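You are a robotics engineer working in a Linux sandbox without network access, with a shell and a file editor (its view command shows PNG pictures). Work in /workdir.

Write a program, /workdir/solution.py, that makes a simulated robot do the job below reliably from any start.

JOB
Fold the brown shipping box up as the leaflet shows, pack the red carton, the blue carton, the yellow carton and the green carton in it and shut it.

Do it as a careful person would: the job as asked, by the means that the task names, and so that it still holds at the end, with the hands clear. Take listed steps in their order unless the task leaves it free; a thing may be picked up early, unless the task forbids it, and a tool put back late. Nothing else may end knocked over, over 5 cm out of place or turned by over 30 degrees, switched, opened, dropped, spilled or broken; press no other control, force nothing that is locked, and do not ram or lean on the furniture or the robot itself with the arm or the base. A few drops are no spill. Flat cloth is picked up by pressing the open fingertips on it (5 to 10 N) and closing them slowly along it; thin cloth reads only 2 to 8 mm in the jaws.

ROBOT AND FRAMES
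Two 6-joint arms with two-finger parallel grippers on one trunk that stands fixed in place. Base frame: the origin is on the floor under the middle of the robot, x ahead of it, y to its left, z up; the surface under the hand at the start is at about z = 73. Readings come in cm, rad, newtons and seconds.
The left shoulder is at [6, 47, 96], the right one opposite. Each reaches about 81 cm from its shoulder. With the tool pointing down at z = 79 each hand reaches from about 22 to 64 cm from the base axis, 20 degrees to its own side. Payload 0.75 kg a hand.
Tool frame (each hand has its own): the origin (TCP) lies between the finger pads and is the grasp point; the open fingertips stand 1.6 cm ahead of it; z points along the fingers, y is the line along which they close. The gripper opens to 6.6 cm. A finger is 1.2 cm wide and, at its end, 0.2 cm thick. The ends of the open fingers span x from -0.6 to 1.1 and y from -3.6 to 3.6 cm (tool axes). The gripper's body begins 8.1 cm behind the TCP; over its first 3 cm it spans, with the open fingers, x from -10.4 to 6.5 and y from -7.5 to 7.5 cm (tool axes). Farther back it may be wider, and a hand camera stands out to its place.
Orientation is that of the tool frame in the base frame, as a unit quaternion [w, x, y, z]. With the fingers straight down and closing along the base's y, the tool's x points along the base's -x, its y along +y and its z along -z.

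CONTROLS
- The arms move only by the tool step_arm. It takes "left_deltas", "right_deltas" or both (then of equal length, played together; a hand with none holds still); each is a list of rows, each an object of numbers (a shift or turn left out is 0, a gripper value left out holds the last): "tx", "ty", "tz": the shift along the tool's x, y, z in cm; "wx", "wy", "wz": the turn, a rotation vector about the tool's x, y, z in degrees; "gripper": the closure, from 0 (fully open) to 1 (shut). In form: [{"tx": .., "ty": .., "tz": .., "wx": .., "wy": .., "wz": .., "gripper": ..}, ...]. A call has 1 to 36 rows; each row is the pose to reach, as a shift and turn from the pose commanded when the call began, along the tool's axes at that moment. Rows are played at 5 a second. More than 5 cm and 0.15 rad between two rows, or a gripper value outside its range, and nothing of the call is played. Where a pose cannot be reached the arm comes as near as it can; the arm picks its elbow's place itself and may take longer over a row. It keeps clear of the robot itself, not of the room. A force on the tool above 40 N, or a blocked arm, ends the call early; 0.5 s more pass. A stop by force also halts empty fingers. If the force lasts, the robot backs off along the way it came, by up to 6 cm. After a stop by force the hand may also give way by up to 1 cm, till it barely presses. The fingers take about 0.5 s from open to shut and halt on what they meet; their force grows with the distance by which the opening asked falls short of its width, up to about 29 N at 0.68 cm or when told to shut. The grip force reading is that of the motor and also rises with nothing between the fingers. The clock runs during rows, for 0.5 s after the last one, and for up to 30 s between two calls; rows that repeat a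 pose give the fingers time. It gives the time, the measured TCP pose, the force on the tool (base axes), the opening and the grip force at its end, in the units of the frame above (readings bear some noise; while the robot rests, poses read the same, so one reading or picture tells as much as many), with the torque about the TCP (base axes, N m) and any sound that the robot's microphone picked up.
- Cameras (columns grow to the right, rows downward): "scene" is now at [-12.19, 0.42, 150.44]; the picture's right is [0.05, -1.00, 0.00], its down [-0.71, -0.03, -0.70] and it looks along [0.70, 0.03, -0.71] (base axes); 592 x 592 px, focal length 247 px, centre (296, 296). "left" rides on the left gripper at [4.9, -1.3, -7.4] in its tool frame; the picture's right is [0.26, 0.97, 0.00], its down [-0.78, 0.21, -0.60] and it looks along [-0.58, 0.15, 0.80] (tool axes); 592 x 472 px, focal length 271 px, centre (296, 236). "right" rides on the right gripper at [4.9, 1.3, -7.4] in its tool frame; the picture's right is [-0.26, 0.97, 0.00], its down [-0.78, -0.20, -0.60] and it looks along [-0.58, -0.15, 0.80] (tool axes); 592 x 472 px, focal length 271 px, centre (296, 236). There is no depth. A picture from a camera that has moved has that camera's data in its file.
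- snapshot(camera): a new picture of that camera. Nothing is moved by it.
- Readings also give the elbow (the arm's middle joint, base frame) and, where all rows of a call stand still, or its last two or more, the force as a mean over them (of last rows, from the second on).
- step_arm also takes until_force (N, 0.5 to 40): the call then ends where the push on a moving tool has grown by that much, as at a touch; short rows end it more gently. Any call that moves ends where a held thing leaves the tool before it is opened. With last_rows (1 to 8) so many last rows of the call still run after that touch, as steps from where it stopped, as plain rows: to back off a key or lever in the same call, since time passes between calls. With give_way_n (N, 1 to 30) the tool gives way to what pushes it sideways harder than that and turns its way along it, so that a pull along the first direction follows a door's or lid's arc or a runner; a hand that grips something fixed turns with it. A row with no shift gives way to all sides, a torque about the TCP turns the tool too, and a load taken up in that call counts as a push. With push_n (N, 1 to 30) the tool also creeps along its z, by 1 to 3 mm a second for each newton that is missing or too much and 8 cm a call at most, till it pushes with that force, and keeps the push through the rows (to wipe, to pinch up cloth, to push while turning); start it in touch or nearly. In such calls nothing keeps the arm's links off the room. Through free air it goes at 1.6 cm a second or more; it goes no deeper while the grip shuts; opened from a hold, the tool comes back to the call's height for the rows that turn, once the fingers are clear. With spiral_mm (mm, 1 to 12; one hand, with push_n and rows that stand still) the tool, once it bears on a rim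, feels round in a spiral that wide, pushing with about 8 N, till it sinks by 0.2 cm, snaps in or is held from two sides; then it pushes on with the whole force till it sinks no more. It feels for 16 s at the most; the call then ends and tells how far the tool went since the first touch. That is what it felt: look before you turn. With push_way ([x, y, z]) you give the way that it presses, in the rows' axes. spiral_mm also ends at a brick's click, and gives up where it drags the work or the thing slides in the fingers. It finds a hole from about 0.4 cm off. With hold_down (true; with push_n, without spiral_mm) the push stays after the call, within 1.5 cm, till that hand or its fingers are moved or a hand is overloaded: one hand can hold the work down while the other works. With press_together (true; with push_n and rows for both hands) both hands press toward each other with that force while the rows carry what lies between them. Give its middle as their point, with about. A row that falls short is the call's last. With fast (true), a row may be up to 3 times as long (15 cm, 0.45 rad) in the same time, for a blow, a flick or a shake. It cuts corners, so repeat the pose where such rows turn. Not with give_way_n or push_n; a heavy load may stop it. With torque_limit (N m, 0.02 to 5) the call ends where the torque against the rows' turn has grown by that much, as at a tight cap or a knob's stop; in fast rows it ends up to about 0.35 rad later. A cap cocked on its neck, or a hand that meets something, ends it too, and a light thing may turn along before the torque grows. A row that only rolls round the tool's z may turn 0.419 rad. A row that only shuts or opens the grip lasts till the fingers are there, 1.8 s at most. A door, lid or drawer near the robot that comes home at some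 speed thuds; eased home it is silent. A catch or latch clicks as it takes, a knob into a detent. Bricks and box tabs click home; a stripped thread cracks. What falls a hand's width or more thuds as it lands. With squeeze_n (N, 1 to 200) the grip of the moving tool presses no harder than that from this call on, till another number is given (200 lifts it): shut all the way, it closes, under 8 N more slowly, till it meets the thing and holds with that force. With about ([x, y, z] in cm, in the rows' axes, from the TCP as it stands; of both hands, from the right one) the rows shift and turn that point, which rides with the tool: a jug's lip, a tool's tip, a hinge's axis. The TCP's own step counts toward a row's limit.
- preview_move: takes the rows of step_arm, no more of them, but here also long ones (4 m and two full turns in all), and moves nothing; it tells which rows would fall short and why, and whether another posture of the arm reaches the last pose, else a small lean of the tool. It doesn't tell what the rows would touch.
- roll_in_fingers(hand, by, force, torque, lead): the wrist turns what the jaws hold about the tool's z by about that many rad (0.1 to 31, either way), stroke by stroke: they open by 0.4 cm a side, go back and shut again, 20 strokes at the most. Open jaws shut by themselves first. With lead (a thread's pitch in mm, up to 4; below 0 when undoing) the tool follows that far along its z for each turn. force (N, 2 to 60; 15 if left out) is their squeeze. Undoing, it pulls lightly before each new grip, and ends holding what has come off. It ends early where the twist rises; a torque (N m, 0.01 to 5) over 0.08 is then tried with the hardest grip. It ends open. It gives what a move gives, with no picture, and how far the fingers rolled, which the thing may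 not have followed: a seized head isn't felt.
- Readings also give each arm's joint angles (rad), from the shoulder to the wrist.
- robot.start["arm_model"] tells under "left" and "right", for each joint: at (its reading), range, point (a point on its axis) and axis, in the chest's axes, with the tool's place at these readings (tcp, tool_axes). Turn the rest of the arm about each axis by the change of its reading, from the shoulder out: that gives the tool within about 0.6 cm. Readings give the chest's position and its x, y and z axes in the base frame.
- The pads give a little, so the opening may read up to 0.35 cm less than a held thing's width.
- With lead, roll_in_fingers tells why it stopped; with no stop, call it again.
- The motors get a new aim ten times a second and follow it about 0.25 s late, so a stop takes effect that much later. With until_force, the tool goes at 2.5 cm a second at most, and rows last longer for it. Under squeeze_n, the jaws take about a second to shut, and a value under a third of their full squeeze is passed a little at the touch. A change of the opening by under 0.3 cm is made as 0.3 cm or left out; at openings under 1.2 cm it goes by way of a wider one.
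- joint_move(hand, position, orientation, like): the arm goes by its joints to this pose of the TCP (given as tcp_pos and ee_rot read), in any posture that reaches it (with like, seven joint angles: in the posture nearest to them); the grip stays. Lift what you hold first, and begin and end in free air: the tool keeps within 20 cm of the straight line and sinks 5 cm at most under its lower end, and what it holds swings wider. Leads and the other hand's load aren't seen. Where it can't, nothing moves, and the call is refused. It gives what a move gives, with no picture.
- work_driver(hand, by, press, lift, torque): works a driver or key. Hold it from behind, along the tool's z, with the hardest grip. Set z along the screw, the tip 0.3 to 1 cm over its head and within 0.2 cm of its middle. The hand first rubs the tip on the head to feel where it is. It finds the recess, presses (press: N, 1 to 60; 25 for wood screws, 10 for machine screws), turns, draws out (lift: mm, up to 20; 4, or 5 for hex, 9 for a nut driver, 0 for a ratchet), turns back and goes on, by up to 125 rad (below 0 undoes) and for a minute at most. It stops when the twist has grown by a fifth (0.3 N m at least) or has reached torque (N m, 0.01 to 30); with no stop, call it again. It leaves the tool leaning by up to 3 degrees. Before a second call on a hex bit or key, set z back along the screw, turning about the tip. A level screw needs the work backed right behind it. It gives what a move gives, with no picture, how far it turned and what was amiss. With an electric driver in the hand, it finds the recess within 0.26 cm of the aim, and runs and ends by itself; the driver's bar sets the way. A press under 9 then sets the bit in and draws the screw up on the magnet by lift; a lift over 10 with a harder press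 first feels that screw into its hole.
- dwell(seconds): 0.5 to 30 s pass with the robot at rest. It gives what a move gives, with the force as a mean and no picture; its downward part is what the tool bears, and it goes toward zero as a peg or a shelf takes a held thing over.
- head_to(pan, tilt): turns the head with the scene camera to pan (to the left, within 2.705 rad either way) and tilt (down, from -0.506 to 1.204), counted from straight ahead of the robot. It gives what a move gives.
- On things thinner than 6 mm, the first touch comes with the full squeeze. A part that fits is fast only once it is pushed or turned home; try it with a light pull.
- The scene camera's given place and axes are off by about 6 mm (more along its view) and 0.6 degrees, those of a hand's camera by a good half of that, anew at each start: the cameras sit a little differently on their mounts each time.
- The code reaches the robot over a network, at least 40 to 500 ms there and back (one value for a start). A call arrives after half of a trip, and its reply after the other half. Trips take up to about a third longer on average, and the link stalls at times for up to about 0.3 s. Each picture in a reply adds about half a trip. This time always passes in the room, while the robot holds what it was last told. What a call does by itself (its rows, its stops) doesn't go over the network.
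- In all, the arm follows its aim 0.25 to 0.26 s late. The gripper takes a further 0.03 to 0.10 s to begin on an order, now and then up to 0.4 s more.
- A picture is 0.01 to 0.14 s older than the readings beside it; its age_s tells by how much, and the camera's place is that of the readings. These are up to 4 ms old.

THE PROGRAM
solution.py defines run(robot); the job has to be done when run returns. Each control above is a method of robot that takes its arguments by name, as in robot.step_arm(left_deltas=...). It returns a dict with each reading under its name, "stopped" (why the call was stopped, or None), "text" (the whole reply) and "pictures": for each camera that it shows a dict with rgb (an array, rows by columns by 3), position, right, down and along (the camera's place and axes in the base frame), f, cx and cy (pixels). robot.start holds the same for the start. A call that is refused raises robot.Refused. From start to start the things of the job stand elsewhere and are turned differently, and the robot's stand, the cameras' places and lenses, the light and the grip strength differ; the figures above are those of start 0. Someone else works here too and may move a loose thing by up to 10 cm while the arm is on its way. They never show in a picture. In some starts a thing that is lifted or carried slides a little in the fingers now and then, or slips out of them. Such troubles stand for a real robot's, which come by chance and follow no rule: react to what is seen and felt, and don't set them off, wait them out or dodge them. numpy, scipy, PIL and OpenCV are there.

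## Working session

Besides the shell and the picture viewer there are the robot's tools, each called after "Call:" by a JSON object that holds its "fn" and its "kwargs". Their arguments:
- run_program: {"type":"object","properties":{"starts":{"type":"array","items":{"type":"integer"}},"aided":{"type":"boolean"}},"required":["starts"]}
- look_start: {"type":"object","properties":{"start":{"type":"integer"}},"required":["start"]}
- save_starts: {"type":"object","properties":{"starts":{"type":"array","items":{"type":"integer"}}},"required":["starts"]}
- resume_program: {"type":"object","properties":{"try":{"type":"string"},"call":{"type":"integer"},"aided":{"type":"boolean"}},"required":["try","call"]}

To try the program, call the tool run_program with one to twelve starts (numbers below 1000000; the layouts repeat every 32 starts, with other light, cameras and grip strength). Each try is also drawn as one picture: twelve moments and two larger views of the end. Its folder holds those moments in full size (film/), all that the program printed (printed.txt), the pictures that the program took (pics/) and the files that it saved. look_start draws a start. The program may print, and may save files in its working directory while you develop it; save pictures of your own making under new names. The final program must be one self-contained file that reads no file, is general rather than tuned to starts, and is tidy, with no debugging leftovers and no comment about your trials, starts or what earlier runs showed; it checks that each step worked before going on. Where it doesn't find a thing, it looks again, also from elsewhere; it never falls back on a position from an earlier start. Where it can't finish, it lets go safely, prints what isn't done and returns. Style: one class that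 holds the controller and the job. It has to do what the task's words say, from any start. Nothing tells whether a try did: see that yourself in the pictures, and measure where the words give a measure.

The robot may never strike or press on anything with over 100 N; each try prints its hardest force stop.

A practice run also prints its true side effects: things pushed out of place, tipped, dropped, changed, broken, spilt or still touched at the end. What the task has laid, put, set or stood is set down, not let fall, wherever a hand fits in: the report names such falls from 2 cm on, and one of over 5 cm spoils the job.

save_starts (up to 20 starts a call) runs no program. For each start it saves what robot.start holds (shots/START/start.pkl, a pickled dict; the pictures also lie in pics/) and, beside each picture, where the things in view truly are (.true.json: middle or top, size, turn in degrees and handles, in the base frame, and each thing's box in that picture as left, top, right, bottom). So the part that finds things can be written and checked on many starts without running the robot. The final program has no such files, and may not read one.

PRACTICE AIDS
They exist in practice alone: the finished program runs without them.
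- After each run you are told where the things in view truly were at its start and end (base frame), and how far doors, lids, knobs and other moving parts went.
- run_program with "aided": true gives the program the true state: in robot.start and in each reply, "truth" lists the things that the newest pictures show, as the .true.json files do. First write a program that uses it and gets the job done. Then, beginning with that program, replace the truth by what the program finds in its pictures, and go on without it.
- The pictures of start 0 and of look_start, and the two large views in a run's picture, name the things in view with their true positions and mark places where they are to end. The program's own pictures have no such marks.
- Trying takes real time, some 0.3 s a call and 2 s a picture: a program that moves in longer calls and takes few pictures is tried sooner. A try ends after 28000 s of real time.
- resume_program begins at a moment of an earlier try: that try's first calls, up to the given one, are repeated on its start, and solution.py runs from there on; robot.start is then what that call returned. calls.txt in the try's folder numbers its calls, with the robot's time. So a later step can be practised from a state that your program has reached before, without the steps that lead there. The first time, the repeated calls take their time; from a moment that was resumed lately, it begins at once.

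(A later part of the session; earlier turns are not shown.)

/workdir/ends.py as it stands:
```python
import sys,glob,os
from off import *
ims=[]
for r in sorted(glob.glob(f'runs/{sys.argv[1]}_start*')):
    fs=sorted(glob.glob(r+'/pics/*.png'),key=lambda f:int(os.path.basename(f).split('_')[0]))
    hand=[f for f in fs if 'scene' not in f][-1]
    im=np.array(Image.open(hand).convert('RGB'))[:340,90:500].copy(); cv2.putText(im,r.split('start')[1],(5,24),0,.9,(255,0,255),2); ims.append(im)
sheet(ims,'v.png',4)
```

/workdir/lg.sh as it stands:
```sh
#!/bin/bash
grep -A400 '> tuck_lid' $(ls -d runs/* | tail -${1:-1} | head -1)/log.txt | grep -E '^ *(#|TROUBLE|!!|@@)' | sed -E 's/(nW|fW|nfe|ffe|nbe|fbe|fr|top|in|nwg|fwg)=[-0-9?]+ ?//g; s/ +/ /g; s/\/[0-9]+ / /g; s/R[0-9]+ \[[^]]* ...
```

```bash
cd /workdir && python3 ends.py 098 && ./lg.sh | tail -n +14; sed -n 205,235p final.py
```

```text
 #18 L6 [ 0.14 -7.76 9.95] e[ 0.14 -0.06 -0.2 ] F[ 3. -4. 0.] w5.0 | [ 40.3 14.8 182. ] t0 bk=42 lid=26 flap=66? 
 #19 snap left | [ 40.3 14.8 182. ] t0 bk=42 lid=26 flap=66? 
 #20 L26 [ 0.04 -7.56 9.2 ] e[0.03 0.15 0.05] F[ 1. -1. -3.] w5.0 | [ 40.3 14.8 182. ] t0 bk=42 lid=26 flap=66? 
 #21 L13 [ 0.25 14.75 23.31] e[ 0.24 -0.19 -0.19] F[ 5. -7. -2.] w6.5 | [ 40.3 14.8 182. ] t0 bk=42 lid=26 flap=66 
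 #22 snap left | [ 40.3 14.8 182. ] t0 bk=42 lid=26 flap=66 
 #23 L32 [-0.01 -5.93 9.44] e[-0.01 0.07 0.1 ] F[0. 2. 4.] w6.5 | [ 40.3 14.9 182. ] t0 bk=90 lid=65 flap=66 
 #24 | [ 40.3 14.9 182. ] t0 bk=90 lid=65 flap=66 
 #25 R F[4. 4. 1.] w4.9 | [ 40.3 14.9 182. ] t0 bk=90 lid=65 flap=66 
 #26 R F[3. 2. 2.] w4.9 | [ 40.3 14.9 182. ] t0 bk=90 lid=66 flap=66 
 #27 R F[4. 5. 2.] w4.9 | [ 40.3 14.9 182. ] t0 bk=90 lid=66 flap=66 
 #28 L2 [-0.06 -5.42 9.03] e[-0.06 -0.1 0.06] F[ 2. -4. 3.] w6.0 | [ 40.3 14.9 182. ] t0 bk=90 lid=67 flap=66 
 #29 L6 [-0.07 -4.33 8.84] e[-0.07 0.06 0.31] F[-4. 0. -0.] w4.0 R F[1. 4. 1.] w4.9 | [ 40.3 14.7 182. ] t0 bk=88 lid=71 flap=101 
 #30 L6 [-0.07 -4.73 6.44] e[-0.07 0.09 0.14] F[-1. -2. 2.] w4.0 | [ 40.3 14.7 182. ] t0 bk=88 lid=81 flap=104 
 #31 L3 [ 0.09 -6.25 6.4 ] e[ 0.09 -0.05 -0.09] F[ 4. -3. 2.] w6.6 R F[4. 3. 2.] w4.9 | [ 40.2 15.2 182. ] t0 bk=88 lid=81 flap=93 
 #32 L2 [ 0.25 -6.57 5.64] e[ 0.25 -0.18 -0.21] F[ 2. -2. 2.] w6.6 | [ 40.2 15.3 182. ] t0 bk=88 lid=87 flap=91 
 #33 L5 [ 0.48 -6.92 4.38] e[ 0.48 -0.47 -0.66] F[ 3. -3. 4.] w6.6 | [ 40.2 15.3 182. ] t0 bk=89 lid=93 flap=87 
 #34 L15 [ 0.07 -6.46 11.13] e[ 0.06 -0.01 0.09] F[ 0. -1. -3.] w6.6 R F[-4. -4. -3.] w4.9 | [ 40.2 15.3 182. ] t0 bk=88 lid=94 flap=86 
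 #35 L13 [ 8.79 -18.68 19.06] e[-0.05 0.03 0.06] F[-3. 3. -0.] w6.6 | [ 40.2 15.3 182. ] t0 bk=88 lid=94 flap=86 
 #36 R F[-4. -2. -1.] w6.6 | [ 40.2 15.3 182. ] t0 bk=88? lid=94 flap=86 
 #37 | [ 40.2 15.3 182. ] t0 bk=88? lid=94 flap=86 
 #38 snap scene | [ 40.2 15.3 182. ] t0 bk=88 lid=94 flap=86 
 #39 L8 [ 8.99 -8.13 23.53] e[0.03 0.03 0.11] F[-4. 3. 2.] w6.6 | [ 40.2 15.3 182. ] t0 bk=88 lid=94 flap=86 
 #40 snap left | [ 40.2 15.3 182. ] t0 bk=88 lid=94 flap=86 
 #41 L8 [ 9.01 -18.21 19.12] e[-0. 0.08 0.12] F[-0. 1. 1.] w6.6 | [ 40.2 15.3 182. ] t0 bk=88 lid=94 flap=86 
        frames[name] = rotation @ fold, shift + rotation @ (hinge - fold @ hinge)
    return frames


def lineage(name):
    return [name] + lineage(PANELS[name].parent) if name != "floor" else []


def prism(outline, height):
    return np.array([(x, y, z) for z in (0, height) for x, y in outline], float)


CARTONS = {"red": (4.4, 4.4, 2.4), "blue": (5.6, 3.8, 2.4), "yellow": (6.0, 3.4, 1.8), "green": (7.8, 2.8, 2.2)}
WALL_LEANS = (22, 26, 18, 42, 34, 10, 0, 50)
SLOTS = {"red": (-3.4, 2.6), "blue": (3, 2.8), "yellow": (-4.3, -2.9), "green": (3.5, -3)}  # nearer, to the left
TABLE_COLOUR = np.array([0.85, 1, 0.87])

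TUCKS = (112, 0), (122, 0.2), (124, 0.5)

# Places (x, y, yaw) of the box at which the arms can reach what they work on
FLAT_SPOT = np.array([42.5, 3, 180])
WALL_SPOT = np.array([39, 6.5, 180])
EAR_SPOT = np.array([37.3, 0.6, 177])
FRONT_SPOT = np.array([39, 2, 178])
LID_SPOT = np.array([40, 9, 176])
FOLD_SPOTS = {"far wing": np.array([40, 6, 155]), "near wing": np.array([46, 5, 180]), "flap": np.array([40, 4, 182])}
SWEEP_SPOT = np.array([40, 4, 182])
PACK_SPOT = np.array([37.5, 0.5, 180])
SHUT_SPOT = np.array([39.7, 14.7, 183])

# Where each unknown stands in the filter's state
```

View /workdir/v.png

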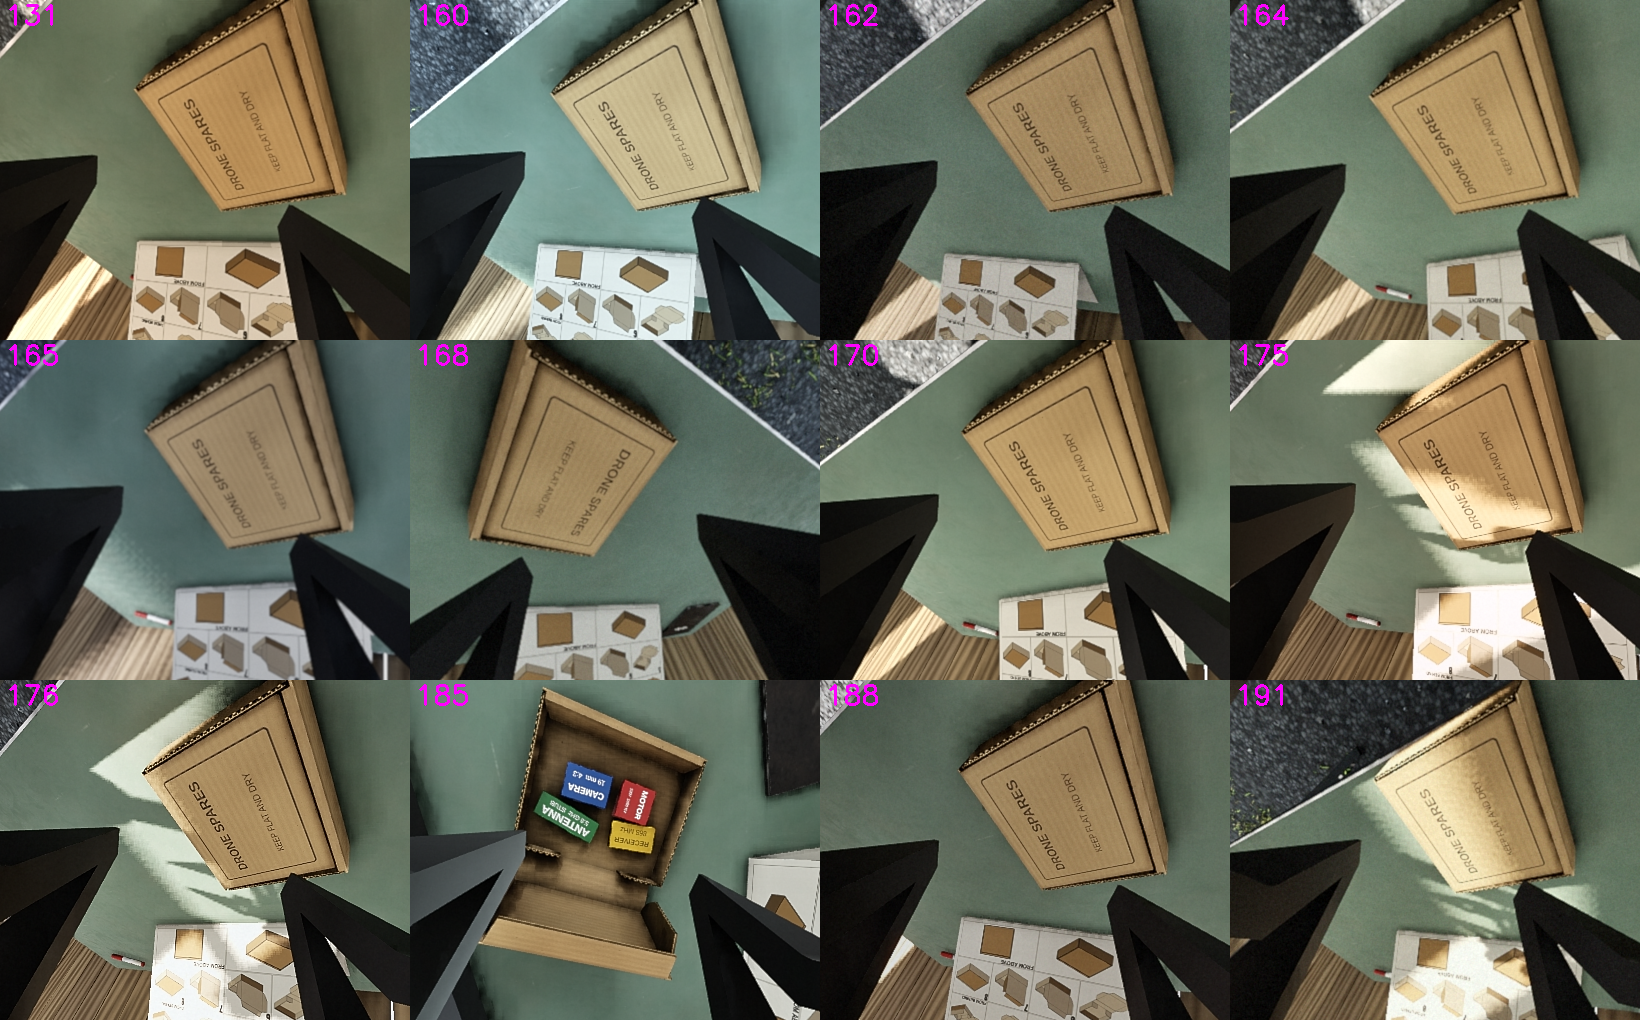

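```bash
cd /workdir && printf "import sys; sys.path.insert(0,'/workdir')\nimport wrap\ndef run(robot): wrap.replayed(robot,185,'671_scene',lambda d:(d.gauge_lid(),d.shut()),TUCKS=((92,0),(122,.2),(124,.5)))\n" > solution.py
```

```text
(no output)
```

Call:
{"fn": "resume_program", "kwargs": {"try": "098_start185", "call": 616, "aided": true}}

```text
start 185: the program ran to its end; ended at 1885 s after 137 calls; force stops 0; side effects: none; picture: runs/104_start185/film.png
truly, at the start (base frame, cm): brown shipping box middle [33.3, -10.3, 73.1], turned -167.0 degrees; red carton middle [27.6, 36.7, 74.2], turned 128.0 degrees; brown shipping box inside top [33.4, -10.4, 73.3], turned -167.0 degrees; blue carton middle [40.2, 16.7, 74.2], turned 78.0 degrees; yellow carton middle [27.1, -48.2, 73.9], turned 104.0 degrees; green carton middle [52.6, -44.4, 74.1], turned 17.0 degrees; brown shipping box wall top middle [30.3, 2.7, 73.1], turned to -0.0 degrees (shut 90.0, open 0.0); brown shipping box front wall middle [30.9, 0.0, 73.1], turned to -0.0 degrees (shut 90.0, open 0.0); brown shipping box inner wall middle [29.6, 5.3, 73.1], turned to 0.0 degrees (shut 90.0, open 0.0); brown shipping box left front ear middle [42.6, 3.0, 73.1], turned to -0.0 degrees (shut 90.0, open 0.0); brown shipping box left side middle [45.1, -7.5, 73.1], turned to 0.0 degrees (shut 90.0, open 0.0); brown shipping box lid middle [38.1, -30.3, 73.1], turned to 0.0 degrees (shut 90.0, open 0.0); brown shipping box right lid wing middle [27.4, -33.2, 73.1], turned to 0.0 degrees (shut 90.0, open 0.0); brown shipping box right side middle [21.6, -13.1, 73.1], turned to 0.0 degrees (shut 90.0, open 0.0); brown shipping box back wall middle [35.8, -20.6, 73.1],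 turned to -0.0 degrees (shut 90.0, open 0.0); brown shipping box lid flap middle [40.3, -39.7, 73.1], turned to 0.0 degrees (shut 90.0, open 0.0)
truly, at the end (base frame, cm): brown shipping box middle [37.9, 32.1, 73.1], turned 156.0 degrees; red carton middle [41.9, 32.7, 74.5], turned -114.0 degrees; brown shipping box inside top [37.8, 31.9, 73.3], turned 156.0 degrees; blue carton middle [36.2, 35.4, 74.5], turned 155.0 degrees; yellow carton middle [41.0, 28.1, 74.2], turned 174.0 degrees; green carton middle [33.0, 31.1, 74.4], turned 143.0 degrees; brown shipping box lid flap middle [32.7, 20.3, 91.4], turned to 49.5 degrees (shut 90.0, open 0.0); brown shipping box lid middle [32.5, 19.8, 82.4], turned to 64.6 degrees (shut 90.0, open 0.0); brown shipping box right lid wing middle [24.9, 25.1, 82.9], turned to 95.2 degrees (shut 90.0, open 0.0); brown shipping box left lid wing middle [41.4, 17.8, 82.9], turned to 95.6 degrees (shut 90.0, open 0.0); brown shipping box right back ear middle [28.4, 27.8, 75.6], turned to 90.5 degrees (shut 90.0, open 0.0); brown shipping box back wall middle [33.7, 22.5, 74.0], turned to 19.7 degrees (shut 90.0, open 0.0); brown shipping box left back ear middle [41.1, 22.1, 75.6], turned to 89.2 degrees (shut 90.0, open 0.0); brown shipping box right side middle [29.1, 36.0, 75.6], turned to 89.2 degrees (shut 90.0, open 0.0); brown shipping box wall top middle [41.1, 39.3, 78.0], turned to 90.0 degrees (shut 90.0, open 0.0); brown shipping box left side middle [46.8, 28.2, 75.6], turned to 89.2 degrees (shut 90.0, open 0.0)
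truly, parts that move: brown shipping box wall top turns from 90 (shut) to 0 (open) degrees: -0 at the start, -0 to 90.1 on the way, 90 at the end; brown shipping box front wall turns from 90 (shut) to 0 (open) degrees: -0 at the start, -0 to 90.5 on the way, 89.4 at the end; brown shipping box inner wall turns from 90 (shut) to 0 (open) degrees: 0 at the start, 0 to 93.3 on the way, 89.1 at the end; brown shipping box left front ear turns from 90 (shut) to 0 (open) degrees: -0 at the start, -0 to -0 on the way, -0 at the end; brown shipping box left side turns from 90 (shut) to 0 (open) degrees: 0 at the start, 0 to 89.3 on the way, 89.2 at the end; brown shipping box lid turns from 90 (shut) to 0 (open) degrees: 0 at the start, 0 to 113.6 on the way, 64.6 at the end; brown shipping box right lid wing turns from 90 (shut) to 0 (open) degrees: 0 at the start, 0 to 107.1 on the way, 95.2 at the end; brown shipping box right side turns from 90 (shut) to 0 (open) degrees: 0 at the start, 0 to 89.3 on the way, 89.2 at the end
TROUBLE 77 the lid is not seen
shutting the lid: the lid is not seen
TROUBLE 87 the box is not where it was
moving the box: the box is not where it was
TROUBLE 109 the box is not where it was
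shutting the lid: the box is not where it was
TROUBLE 137 the lid is not seen
end 137 real 548 | [ 37.9  32.1 156. ] t0 fr=89? top=90 in=89? bk=20 lid=65 flap=50 nW=89 nbe=90 nwg=95 fW=89 fbe=89 fwg=96 | err [  1.65 -17.38  27.45] bk=89/20 lid=89/65 flap=89/50
```

```bash
cd /workdir && cp final_098.py solution.py; ./lg.sh | tail -n +18
```

```text
 #22 snap left | [ 40.2 14.8 183. ] t0 bk=42 lid=26 flap=66 
 #23 L32 [ 0.03 -5.95 9.44] e[0.03 0.05 0.11] F[-1. 1. 3.] w6.5 | [ 40.2 14.9 183. ] t0 bk=90 lid=65 flap=66 
 #24 | [ 40.2 14.9 183. ] t0 bk=90 lid=65 flap=66 
 #25 R F[4. 3. 2.] w4.9 | [ 40.2 14.9 183. ] t0 bk=90 lid=66 flap=66 
 #26 R F[4. 3. 2.] w4.9 | [ 40.2 14.9 183. ] t0 bk=90 lid=66 flap=66 
 #27 R F[5. 5. 1.] w4.9 | [ 40.2 14.9 183. ] t0 bk=90 lid=66 flap=66 
 #28 L2 [-0.02 -5.41 8.97] e[-0.02 -0.09 -0.01] F[ 3. -3. 2.] w6.0 | [ 40.2 15. 182. ] t0 bk=90 lid=67 flap=66 
 #29 L5 [ 0. -4.68 8.75] e[0. 0.09 0.14] F[ 3. -4. 1.] w4.6 R F[3. 4. 1.] w4.9 | [ 40.3 14.7 183. ] t0 bk=87 lid=72 flap=84 
 #30 L6 [-0.16 -4.95 6.99] e[-0.16 0.26 0.68] F[ 4. -5. 15.] w4.8 | [ 40.3 14.7 183. ] t0 bk=87 lid=78 flap=87 
 #31 L3 [ 0.18 -6.32 6.2 ] e[ 0.18 -0.12 -0.29] F[ 3. -3. 2.] w6.6 R F[4. 2. 1.] w4.9 | [ 40.3 14.7 183. ] t0 bk=90 lid=80 flap=66 
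 #32 L2 [ 0.13 -6.54 5.65] e[ 0.13 -0.15 -0.21] F[ 2. -3. 4.] w6.6 | [ 40.3 14.7 183. ] t0 bk=90 lid=84 flap=50 
 #33 L5 [ 0.21 -6.49 5.02] e[ 0.21 -0.04 -0.02] F[ 5. -5. 16.] w6.6 | [ 40.3 14.7 183. ] t0 bk=89 lid=89 flap=12 
 #34 L15 [ 0.12 -6.33 11.06] e[0.11 0.12 0.02] F[ 1. -1. -3.] w6.6 R F[-5. -4. -2.] w4.9 | [ 40.4 14.6 183. ] t0 bk=84 lid=68 flap=37 
 #35 L13 [ 8.84 -18.65 18.97] e[ 0.06 -0. -0.02] F[-4. 4. -1.] w6.6 | [ 40.4 14.6 183. ] t0 bk=49 lid=50 flap=38 
 #36 R F[-5. -3. -0.] w6.6 | [ 40.4 14.6 183. ] t0 bk=49? lid=50 flap=38 
 #37 | [ 40.4 14.6 183. ] t0 bk=49? lid=50 flap=38 
 #38 snap scene | [ 40.4 14.6 183. ] t0 bk=49? lid=50 flap=38 
 #39 L8 [ 9.01 -8.36 23.44] e[ 0.05 -0.2 0.02] F[-5. 2. 1.] w6.6 | [ 40.4 14.6 183. ] t0 bk=49? lid=50 flap=38 
 #40 snap left | [ 40.4 14.6 183. ] t0 bk=49? lid=50 flap=38 
 #41 L8 [ 8.78 -19.12 18.98] e[-0.07 -0.18 -0.02] F[1. 0. 1.] w6.6 | [ 40.4 14.6 183. ] t0 bk=49? lid=50 flap=38 
@@ 41 shutting the lid | err [-0.54 -0.04 0.07] bk=65 lid=26 flap=125/38
 #42 L6 [ 0.22 -7.72 10.13] e[ 0.22 -0.02 -0.02] F[ 3. -4. 0.] w5.0 | [ 40.4 14.6 183. ] t0 bk=49? lid=50 flap=38 
 #43 snap left | [ 40.4 14.6 183. ] t0 bk=49? lid=50 flap=38 
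 #44 L26 [ 0.08 -7.77 9.16] e[ 0.08 -0.07 0.01] F[ 0. -0. -3.] w5.0 | [ 40.4 14.6 183. ] t0 bk=49? lid=50 flap=38 
 #45 L13 [ 0.11 8.04 25.5 ] e[ 0.11 -0.08 -0.2 ] F[ 4. -6. -2.] w6.6 | [ 40.4 14.6 183. ] t0 bk=48 lid=48 flap=38 
 #46 snap left | [ 40.4 14.6 183. ] t0 bk=48 lid=48 flap=38 
 #47 L26 [-0.14 -5.65 9.74] e[-0.14 0.33 0.52] F[-1. 3. 6.] w6.6 | [ 40.2 23.6 182. ] t0 bk=62 lid=61 flap=43 
 #48 R F[4. 4. 1.] w4.9 | [ 40.2 23.6 182. ] t0 bk=63 lid=61 flap=43 
 #49 R F[3. 5. 2.] w4.9 | [ 40.2 23.6 182. ] t0 bk=63 lid=61 flap=43 
 #50 R F[5. 5. 2.] w4.9 | [ 40.2 23.6 182. ] t0 bk=63 lid=61 flap=44 
 #51 L2 [-0.05 -5.05 9.03] e[-0.05 0.26 0.17] F[ 0. -1. -0.] w6.0 | [ 40.2 25.8 182. ] t0 bk=42 lid=73 flap=60 
 !! 51 stopped in row 2 (left hand): the held thing left the tool; the commanded pose is now the measured one []
 #52 L2 [-0.03 -5.04 9.08] e[-0.03 0.28 0.22] F[ 2. -2. -1.] w6.0 R F[ 2. 3. -1.] w4.9 | [ 40.2 25.8 182. ] t0 bk=42 lid=72 flap=61 
 #53 L5 [-0.51 -4.3 9.75] e[-0.51 0.45 1.26] F[ 4. -3. 2.] w4.6 R F[ 3. 3. -0.] w4.9 | [ 40.2 26.7 182. ] t0 bk=43 lid=66 flap=72 
 #54 L6 [-0.42 -3.94 8.29] e[-0.42 1.23 2.08] F[ 1. 3. 20.] w4.6 | [ 40.2 26.7 182. ] t0 bk=37 lid=78 flap=87 
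 #55 L3 [-0.51 -5.39 8.02] e[-0.51 0.79 1.64] F[ 6. -5. 14.] w6.6 R F[ 0. 1. -1.] w4.9 | [ 40.2 26.7 182. ] t0 bk=37 lid=78 flap=76 
 #56 L2 [-0.5 -5.27 7.35] e[-0.5 1.1 1.61] F[ 4. -1. 12.] w6.6 | [ 40.2 26.8 183. ] t0 bk=26 lid=88 flap=72 
 #57 L6 [-0.42 -5.08 9.98] e[-0.42 0.24 1.12] F[ 1. -1. -3.] w5.9 | [ 39.8 27.2 185. ] t0 bk=43 lid=65 flap=64 
 #58 L6 [-0.44 -3.51 9.85] e[-0.44 0.65 1.43] F[-5. 3. 0.] w3.6 R F[2. 3. 0.] w4.9 | [ 39.8 27.2 185. ] t0 bk=41 lid=64 flap=80 
 #59 L6 [-0.5 -3.37 8.13] e[-0.5 1.2 1.89] F[ 2. 1. 12.] w3.6 | [ 39.9 27.1 185. ] t0 bk=31 lid=82 flap=96 
 #60 L4 [-0.51 -5.65 7.54] e[-0.51 0.52 1.17] F[ 4. -2. 8.] w6.6 R F[-5. -5. -4.] w4.9 | [ 39.9 27.1 185. ] t0 bk=29 lid=83 flap=87 
 #61 L2 [-0.64 -5.39 7.31] e[-0.64 0.99 1.57] F[ 3. -0. 11.] w6.6 | [ 39.6 27.5 187. ] t0 bk=20 lid=89 flap=86 
 #62 L6 [-0.49 -5.03 9.95] e[-0.49 0.29 1.09] F[ 1. -1. -2.] w5.9 | [ 39.2 28. 189. ] t0 bk=36 lid=66 flap=67 
 #63 L6 [-0.44 -3.31 10.05] e[-0.44 0.81 1.61] F[-5. 3. -0.] w3.6 R F[5. 6. 2.] w4.9 | [ 39.2 28. 189. ] t0 bk=35 lid=66 flap=80 
 #64 L6 [-0.43 -3.57 7.84] e[-0.43 0.96 1.59] F[0. 1. 6.] w3.6 | [ 39.2 27.9 189. ] t0 bk=25 lid=85 flap=97 
 #65 L4 [-0.42 -5.87 7.41] e[-0.42 0.31 1.04] F[ 5. -3. 5.] w6.6 R F[-5. -5. -3.] w4.9 | [ 39.2 27.9 189. ] t0 bk=24 lid=86 flap=85 
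 #66 L2 [-0.51 -5.73 7. ] e[-0.51 0.65 1.26] F[ 3. -2. 8.] w6.6 | [ 38.9 28.3 191. ] t0 bk=15 lid=91 flap=88 
 #67 L5 [-0.3 -5.97 5.91] e[-0.3 0.48 0.99] F[ 1. -2. 10.] w6.6 | [ 38.5 28.9 192. ] t0 lid=103 flap=90 
 #68 L15 [-0.24 -6.04 12.03] e[-0.24 0.41 1.1 ] F[ 0. -0. -4.] w6.6 R F[-5. -4. -3.] w4.9 | [ 38.5 28.9 192. ] t0 bk=28 lid=67 flap=50 
 #69 | [ 38.5 28.9 192. ] t0 bk=29 lid=67 flap=50 
 #70 L13 [ 9.03 -18.83 19. ] e[-0.01 -0.05 0. ] F[-4. 3. -0.] w6.6 | [ 35.5 33.9 162. ] t0 bk=37 lid=74 flap=40 
 #71 | [ 35.5 33.9 162. ] t0 bk=37 lid=74 flap=40 
 #72 R F[-4. -3. -1.] w6.6 | [ 35.5 33.9 162. ] t0 bk=37 lid=74 flap=41 
 #73 | [ 35.5 33.9 162. ] t0 bk=36 lid=74 flap=41 
 #74 snap scene | [ 35.5 33.9 162. ] t0 bk=36 lid=74 flap=41 
 #75 L2 [ 4.9 -1.62 22.96] e[ 0.01 -0.21 -0.04] F[ 0. 0. -4.] w6.6 | [ 35.5 33.9 162. ] t0 bk=18 lid=55 flap=41 
 #76 L6 [ 9.01 -8.25 23.55] e[ 0.05 -0.09 0.13] F[-4. -1. -0.] w6.6 | [ 35.5 33.9 162. ] t0 bk=18 lid=55 flap=41 
 #77 snap left | [ 35.5 33.9 162. ] t0 bk=18? lid=55 flap=41 
TROUBLE the lid is not seen ['<lambda>', 'tuck_lid', 'gauge_lid']
 #78 L6 [ 4.96 -1.63 22.96] e[ 0.07 -0.23 -0.03] F[ 5. -1. -0.] w6.6 | [ 35.5 33.9 162. ] t0 bk=18 lid=55 flap=41 
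 #79 L2 [ 4.96 -1.5 19.11] e[ 0.07 -0.09 0.11] F[-1. -1. 2.] w6.6 | [ 35.5 33.9 162. ] t0 bk=18 lid=55 flap=41 
#80 snap scene | [ 35.5 33.9 162. ] t0 bk=18 lid=55 flap=41 
 #81 L2 [ 5.01 -1.51 23.02] e[ 0.12 -0.11 0.02] F[ 1. 1. -3.] w6.6 | [ 35.5 33.9 162. ] t0 bk=18 lid=55 flap=41 
 #82 L15 [ 9.72 8.58 24.28] e[ 0.1 -0.1 0.05] F[-2. 5. 0.] w6.6 | [ 35.5 33.9 162. ] t0 bk=18 lid=55 flap=41 
 #83 snap left | [ 35.5 33.9 162. ] t0 bk=18 lid=55 flap=41 
#84 L15 [ 4.39 -0.84 23.03] e[ 0.1 -0.02 0.03] F[ 4. 1. -2.] w6.6 | [ 35.5 33.9 162. ] t0 bk=18 lid=55 flap=41 
#85 L2 [ 4.32 -0.82 19.17] e[ 0.03 -0. 0.17] F[ 0. -0. 3.] w6.6 | [ 35.5 33.9 162. ] t0 bk=18 lid=55 flap=41 
@@ 85 shutting the lid | err [-1.65 -2.96 0.67] bk=62 lid=17 flap=94/41
 @@ 85 moving the box | err [-1.65 -2.96 0.67] bk=62 lid=17 flap=94/41
 #86 L10 [-0.06 -7.81 7.99] e[-0.06 -0.01 -0.01] F[-1. 1. 2.] w4.0 | [ 35.5 33.9 162. ] t0 bk=18 lid=55 flap=41? 
 #87 snap left | [ 35.5 33.9 162. ] t0 bk=18 lid=55 flap=41? 
 TROUBLE the box is not where it was ['step', 'hold_front', 'grip_wall', 'approach']
 #88 L10 [ 4.21 -0.79 19.09] e[-0.08 0.02 0.09] F[ 0. -1. -3.] w6.6 | [ 35.5 33.9 162. ] t0 bk=18 lid=55 flap=41 
 #89 snap scene | [ 35.5 33.9 162. ] t0 bk=18 lid=55 flap=41 
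 #90 L15 [ 1.15 4.34 23.93] e[ 0.17 -0.06 0.01] F[-4. 2. 0.] w6.6 | [ 35.5 33.9 162. ] t0 bk=18 lid=55 flap=41 
 #91 snap left | [ 35.5 33.9 162. ] t0 bk=18 lid=55 flap=41 
 #92 L15 [ 4.45 2.36 18.93] e[ 0.03 -0.06 -0.07] F[ 0. -1. 1.] w6.6 | [ 35.5 33.9 162. ] t0 bk=18 lid=55 flap=41 
 @@ 92 moving the box | err [-0.55 0.07 0.45] bk=22 lid=47 flap=95  /96
 #93 L10 [ 0.2 -7.88 7.9 ] e[ 0.2 -0.08 -0.1 ] F[1. 1. 2.] w4.0 | [ 35.5 33.9 162. ] t0 bk=18 lid=55 flap=41? 
 #94 snap left | [ 35.5 33.9 162. ] t0 bk=18 lid=55 flap=41? 
 #95 L4 [ 0.01 -7.95 1.95] e[ 0.01 -0.15 -0.05] F[-1. 0. 2.] w4.0 | [ 35.5 33.9 162. ] t0 bk=18 lid=55 flap=41? 
 #96 L1 [ 0.05 -7.94 1.89] e[ 0.05 -0.14 -0.11] F[ 2. -0. 3.] w0.8 | [ 35.6 34. 162. ] t0 bk=18 lid=54 flap=41? 
 #97 L3 [ 0.01 -7.95 1.89] e[ 0.01 -0.15 -0.11] F[-3. -2. 17.] w0.8 | [ 35.6 34. 162. ] t0 bk=18 lid=54 flap=41? 
 #98 L26 [-7.46 9.67 1.88] e[ 0.24 0.03 -0.12] F[ 5. -4. 14.] w0.8 | [ 40.2 14.8 183. ] t0 bk=18 lid=54 flap=41? 
 #99 L5 [ 0.18 -7.72 1.98] e[ 0.18 0.08 -0.02] F[ 4. -2. 2.] w4.0 | [ 40.2 14.8 183. ] t0 bk=18 lid=54 flap=41? 
 #100 L3 [ 0.09 -7.77 8.12] e[0.09 0.03 0.12] F[ 1. -1. -3.] w4.0 | [ 40.2 14.8 183. ] t0 bk=18 lid=54 flap=41? 
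 #101 L13 [ 8.75 -18.81 19.04] e[ 0.02 -0.02 0.04] F[-3. 4. -1.] w6.5 | [ 40.2 14.8 183. ] t0 bk=18 lid=54? flap=41 
 #102 L12 [ 1.07 4.41 23.98] e[0.09 0.01 0.07] F[ 2. -6. -2.] w6.5 | [ 40.2 14.8 183. ] t0 bk=18 lid=54 flap=41 
 #103 snap left | [ 40.2 14.8 183. ] t0 bk=18 lid=54 flap=41 
 #104 L12 [ 8.54 -18.85 19.12] e[ 0.01 -0.1 0.12] F[-3. 3. 0.] w6.5 | [ 40.2 14.8 183. ] t0 bk=18 lid=54? flap=41 
 #105 L6 [ 0.2 -7.8 10.07] e[ 0.2 -0.1 -0.08] F[ 3. -3. 1.] w5.0 | [ 40.2 14.8 183. ] t0 bk=18 lid=54 flap=41? 
 #106 snap left | [ 40.2 14.8 183. ] t0 bk=18 lid=54 flap=41? 
 #107 L26 [ 0.13 -7.63 9.13] e[ 0.12 0.07 -0.02] F[ 1. 0. -3.] w5.0 | [ 40.2 14.8 183. ] t0 bk=18 lid=54 flap=41? 
 #108 L13 [-0.02 15.91 22.02] e[-0.02 -0.12 -0.13] F[ 4. -7. -2.] w6.5 | [ 40.2 14.8 183. ] t0 bk=18 lid=54 flap=41 
 #109 snap left | [ 40.2 14.8 183. ] t0 bk=18 lid=54 flap=41 
TROUBLE the box is not where it was ['<lambda>', 'tuck_lid', 'approach']
 #110 L13 [ 8.63 -19.02 19.04] e[ 0.1 -0.35 0.04] F[-3. 2. -1.] w6.5 | [ 40.2 14.8 183. ] t0 bk=18 lid=54? flap=41 
#111 snap scene | [ 40.2 14.8 183. ] t0 bk=18 lid=54? flap=41 
 #112 L13 [ 9.8 8.55 24.14] e[ 0.19 -0.13 -0.09] F[ 1. -7. -2.] w6.5 | [ 40.2 14.8 183. ] t0 bk=18 lid=54 flap=41 
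 #113 snap left | [ 40.2 14.8 183. ] t0 bk=18 lid=54 flap=41 
#114 L13 [ 8.35 -18.93 19.07] e[ 0.18 -0.07 0.07] F[-3. 3. 0.] w6.5 | [ 40.2 14.8 183. ] t0 bk=18 lid=54 flap=41 
@@ 114 shutting the lid | err [-0.76 -0.06 0.89] flap=93 /96
 #115 L6 [ 0.24 -7.79 9.99] e[ 0.24 -0.09 -0.16] F[ 4. -4. 0.] w5.0 | [ 40.2 14.8 183. ] t0 bk=18 lid=54 flap=41? 
 #116 snap left | [ 40.2 14.8 183. ] t0 bk=18 lid=54 flap=41? 
 #117 L26 [-0.06 -7.73 9.2 ] e[-0.06 -0.03 0.05] F[ 1. -0. -4.] w5.0 | [ 40.2 14.8 183. ] t0 bk=18 lid=54 flap=41? 
 #118 L2 [ 0. -7.78 12.05] e[-0. -0.08 0.05] F[ 1. -0. -3.] w5.0 | [ 40.2 14.8 183. ] t0 bk=18 lid=54 flap=41? 
 #119 L13 [ 0.1 14.87 22.4 ] e[ 0.1 0.09 -0.06] F[ 4. -7. -1.] w6.6 | [ 40.2 14.8 183. ] t0 bk=18 lid=54 flap=41 
 #120 snap left | [ 40.2 14.8 183. ] t0 bk=18 lid=54 flap=41 
 #121 L32 [ 0.05 -5.68 9.69] e[0.05 0.31 0.35] F[0. 2. 6.] w6.6 | [ 40.5 25.8 179. ] t0 bk=38 lid=77 flap=53 
 #122 R F[5. 4. 1.] w4.9 | [ 40.5 25.8 179. ] t0 bk=38 lid=77 flap=54 
 #123 R F[4. 3. 1.] w4.9 | [ 40.5 25.9 179. ] t0 bk=38 lid=77 flap=54 
 #124 R F[5. 5. 2.] w4.9 | [ 40.5 25.9 179. ] t0 bk=38 lid=77 flap=54 
 #125 L2 [ 0.1 -5.2 9.15] e[0.1 0.12 0.18] F[ 4. -4. 2.] w6.0 | [ 40.4 26.3 179. ] t0 bk=33 lid=80 flap=59 
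 #126 L5 [-0.04 -4.57 8.76] e[-0.04 0.2 0.15] F[ 3. -4. 1.] w4.6 R F[5. 5. 3.] w4.9 | [ 40.4 27.7 180. ] t0 bk=23 lid=85 flap=71 
 #127 L6 [-0.15 -5.03 6.7 ] e[-0.15 0.18 0.39] F[-2. 0. 6.] w4.8 | [ 40.4 27.6 180. ] t0 bk=9 lid=108 flap=76 
 #128 L3 [ 0.15 -6.34 6.32] e[ 0.15 -0.14 -0.17] F[ 3. -4. 3.] w6.5 R F[4. 3. 1.] w4.9 | [ 40.4 27.6 180. ] t0 bk=12 lid=106 flap=70 
 #129 L2 [ 0.21 -6.18 5.83] e[ 0.21 0.21 -0.02] F[ 3. -2. 5.] w6.6 | [ 40.4 27.8 180. ] t0 bk=6 lid=111 flap=68 
 #130 L5 [ 0.17 -6.15 5.59] e[0.17 0.3 0.55] F[ 8. -7. 21.] w6.6 | [ 40.4 28.2 180. ] t0 lid=114 flap=70 
 #131 L15 [ 0.22 -6.3 11.02] e[ 0.21 0.16 -0.03] F[-0. -1. -3.] w6.5 R F[-4. -4. -3.] w4.9 | [ 40.5 28.2 179. ] t0 bk=26 lid=78 flap=50 
 #132 L13 [ 8.51 -18.84 19.12] e[ 0.08 -0.02 0.12] F[-4. 3. 0.] w6.5 | [ 37.9 32.1 156. ] t0 bk=26? lid=65 flap=50 
 #133 R F[-4. -3. -0.] w6.6 | [ 37.9 32.1 156. ] t0 bk=20 lid=65 flap=50 
 #134 | [ 37.9 32.1 156. ] t0 bk=20 lid=65 flap=50 
 #135 snap scene | [ 37.9 32.1 156. ] t0 bk=20 lid=65 flap=50 
 #136 L8 [ 9.13 -8.17 23.59] e[ 0.17 -0.01 0.18] F[-3. 4. -1.] w6.5 | [ 37.9 32.1 156. ] t0 bk=20 lid=65 flap=50 
 #137 snap left | [ 37.9 32.1 156. ] t0 bk=20 lid=65 flap=50 
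TROUBLE the lid is not seen ['<lambda>', 'tuck_lid', 'gauge_lid']
```

```bash
cd /workdir && cp final_098.py solution.py; sed -n 636,652p runs/098_start185/calls.txt | cut -c1-300; ls runs/098_start185; cat replay.py | head -60
```

```text
636 1601.2 s step_arm
637 1604.8 s step_arm
638 1605.1 s snapshot
639 1612.6 s step_arm
640 1615.9 s step_arm
641 1617.0 s step_arm
642 1619.4 s step_arm
643 1620.7 s step_arm
644 1622.7 s step_arm
645 1624.8 s step_arm
646 1626.3 s step_arm
647 1628.5 s step_arm
648 1632.4 s step_arm
649 1636.0 s step_arm
650 1639.3 s step_arm
651 1643.2 s dwell
652 1643.5 s snapshot
calls.txt
film
film.png
pics
printed.txt
solution.py
"""Replays an unaided run offline from its pictures; saves the program's state at each picture."""
import sys,glob,os,pickle,json,copy,numpy as np
from PIL import Image
from final_098 import *
np.set_printoptions(precision=2,suppress=True,linewidth=190)
class Done(BaseException): pass
class Fake:
    class Refused(Exception): pass
    held=0
    def __init__(s,n,run,last):
        s.start=pickle.load(open(f'/workdir/shots/{n}/start.pkl','rb')); s.r=dict(s.start); s.n=0; s.last=last
        s.files=[f for f in sorted(glob.glob(f'/workdir/runs/{run}/pics/*.png'),key=lambda f:int(os.path.basename(f).split('_')[0]))][3:]
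    def step_arm(s,**k):
        s.n+=1; d=s.d; s.r=dict(s.r)
        for h in HANDS:
            rows=k.get(h+'_deltas')
            if not rows: continue
            q=np.zeros(7); q[JOINTS]=d.aim[h]; s.r[h+'_joint angles']=q
            s.r[h+'_gripper_width']=max(s.held,JAW*(1-rows[-1]['gripper']))
        s.r['stopped']=None; s.r['text']='heard: click'; s.r['left_finger_force']=s.r['right_finger_force']=9
        return s.r
    def dwell(s,seconds): s.n+=1; return s.r
    def joint_move(s,**k): s.n+=1; return s.r
    def snapshot(s,camera):
        s.n+=1; d=s.d; f=s.files.pop(0); name=os.path.basename(f)[:-4]
        d.marks[name]=copy.deepcopy({k:v for k,v in d.__dict__.items() if k not in('robot','marks','reading')})
        if int(name.split('_')[0])>s.last: raise Done
        assert camera in name,(camera,name)
        p=json.load(open(f[:-4]+'.json')); p['rgb']=np.array(Image.open(f).convert('RGB')); p['position']=np.array(p['position'])
        if camera in HANDS:
            place,axes=d.mount[camera]; tool=frame(p['along'],np.array(p['right']))@axes.T
            q=d.aim[camera].copy()
            for _ in range(20):
                tip,t,J=d.forward(camera,q); q=q+np.linalg.solve(J,np.r_[p['position']-tool@place-tip,t@spin(t,tool)])
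            d.dev=abs(q-d.aim[camera]).max()
            if d.dev>.06: print('far from aim',name,d.dev)
            Q=np.zeros(7); Q[JOINTS]=q; d.reading[camera+'_joint angles']=Q
        if int(name.split('_')[0])>s.last-60: print(s.n,name,d.state[PLACE],{k:round(d.angle(k)) for k in('back','lid','flap')})
        return dict(pictures={camera:p},text='')
class Re(BoxPacker):
    def roll_front(s):
        s.robot.held=.9
        try: return BoxPacker.roll_front(s)
        finally: s.robot.held=0
    def go(s,hand,*way,**o):
        if o.get('squeeze_n')==16: s.robot.held=4
        if o.get('squeeze_n')==200: s.robot.held=0
        BoxPacker.go(s,hand,*way,**o)
if __name__=='__main__':
    r=Fake(int(sys.argv[1]),sys.argv[2],int(sys.argv[3])); d=Re(r); r.d=d; d.marks={}
    try: d.work()
    except Done: pass
    finally: pickle.dump(d.marks,open(f'marks_{sys.argv[1]}.pkl','wb')); print(list(d.marks)[-1],d.state[:12]*57.3)
```

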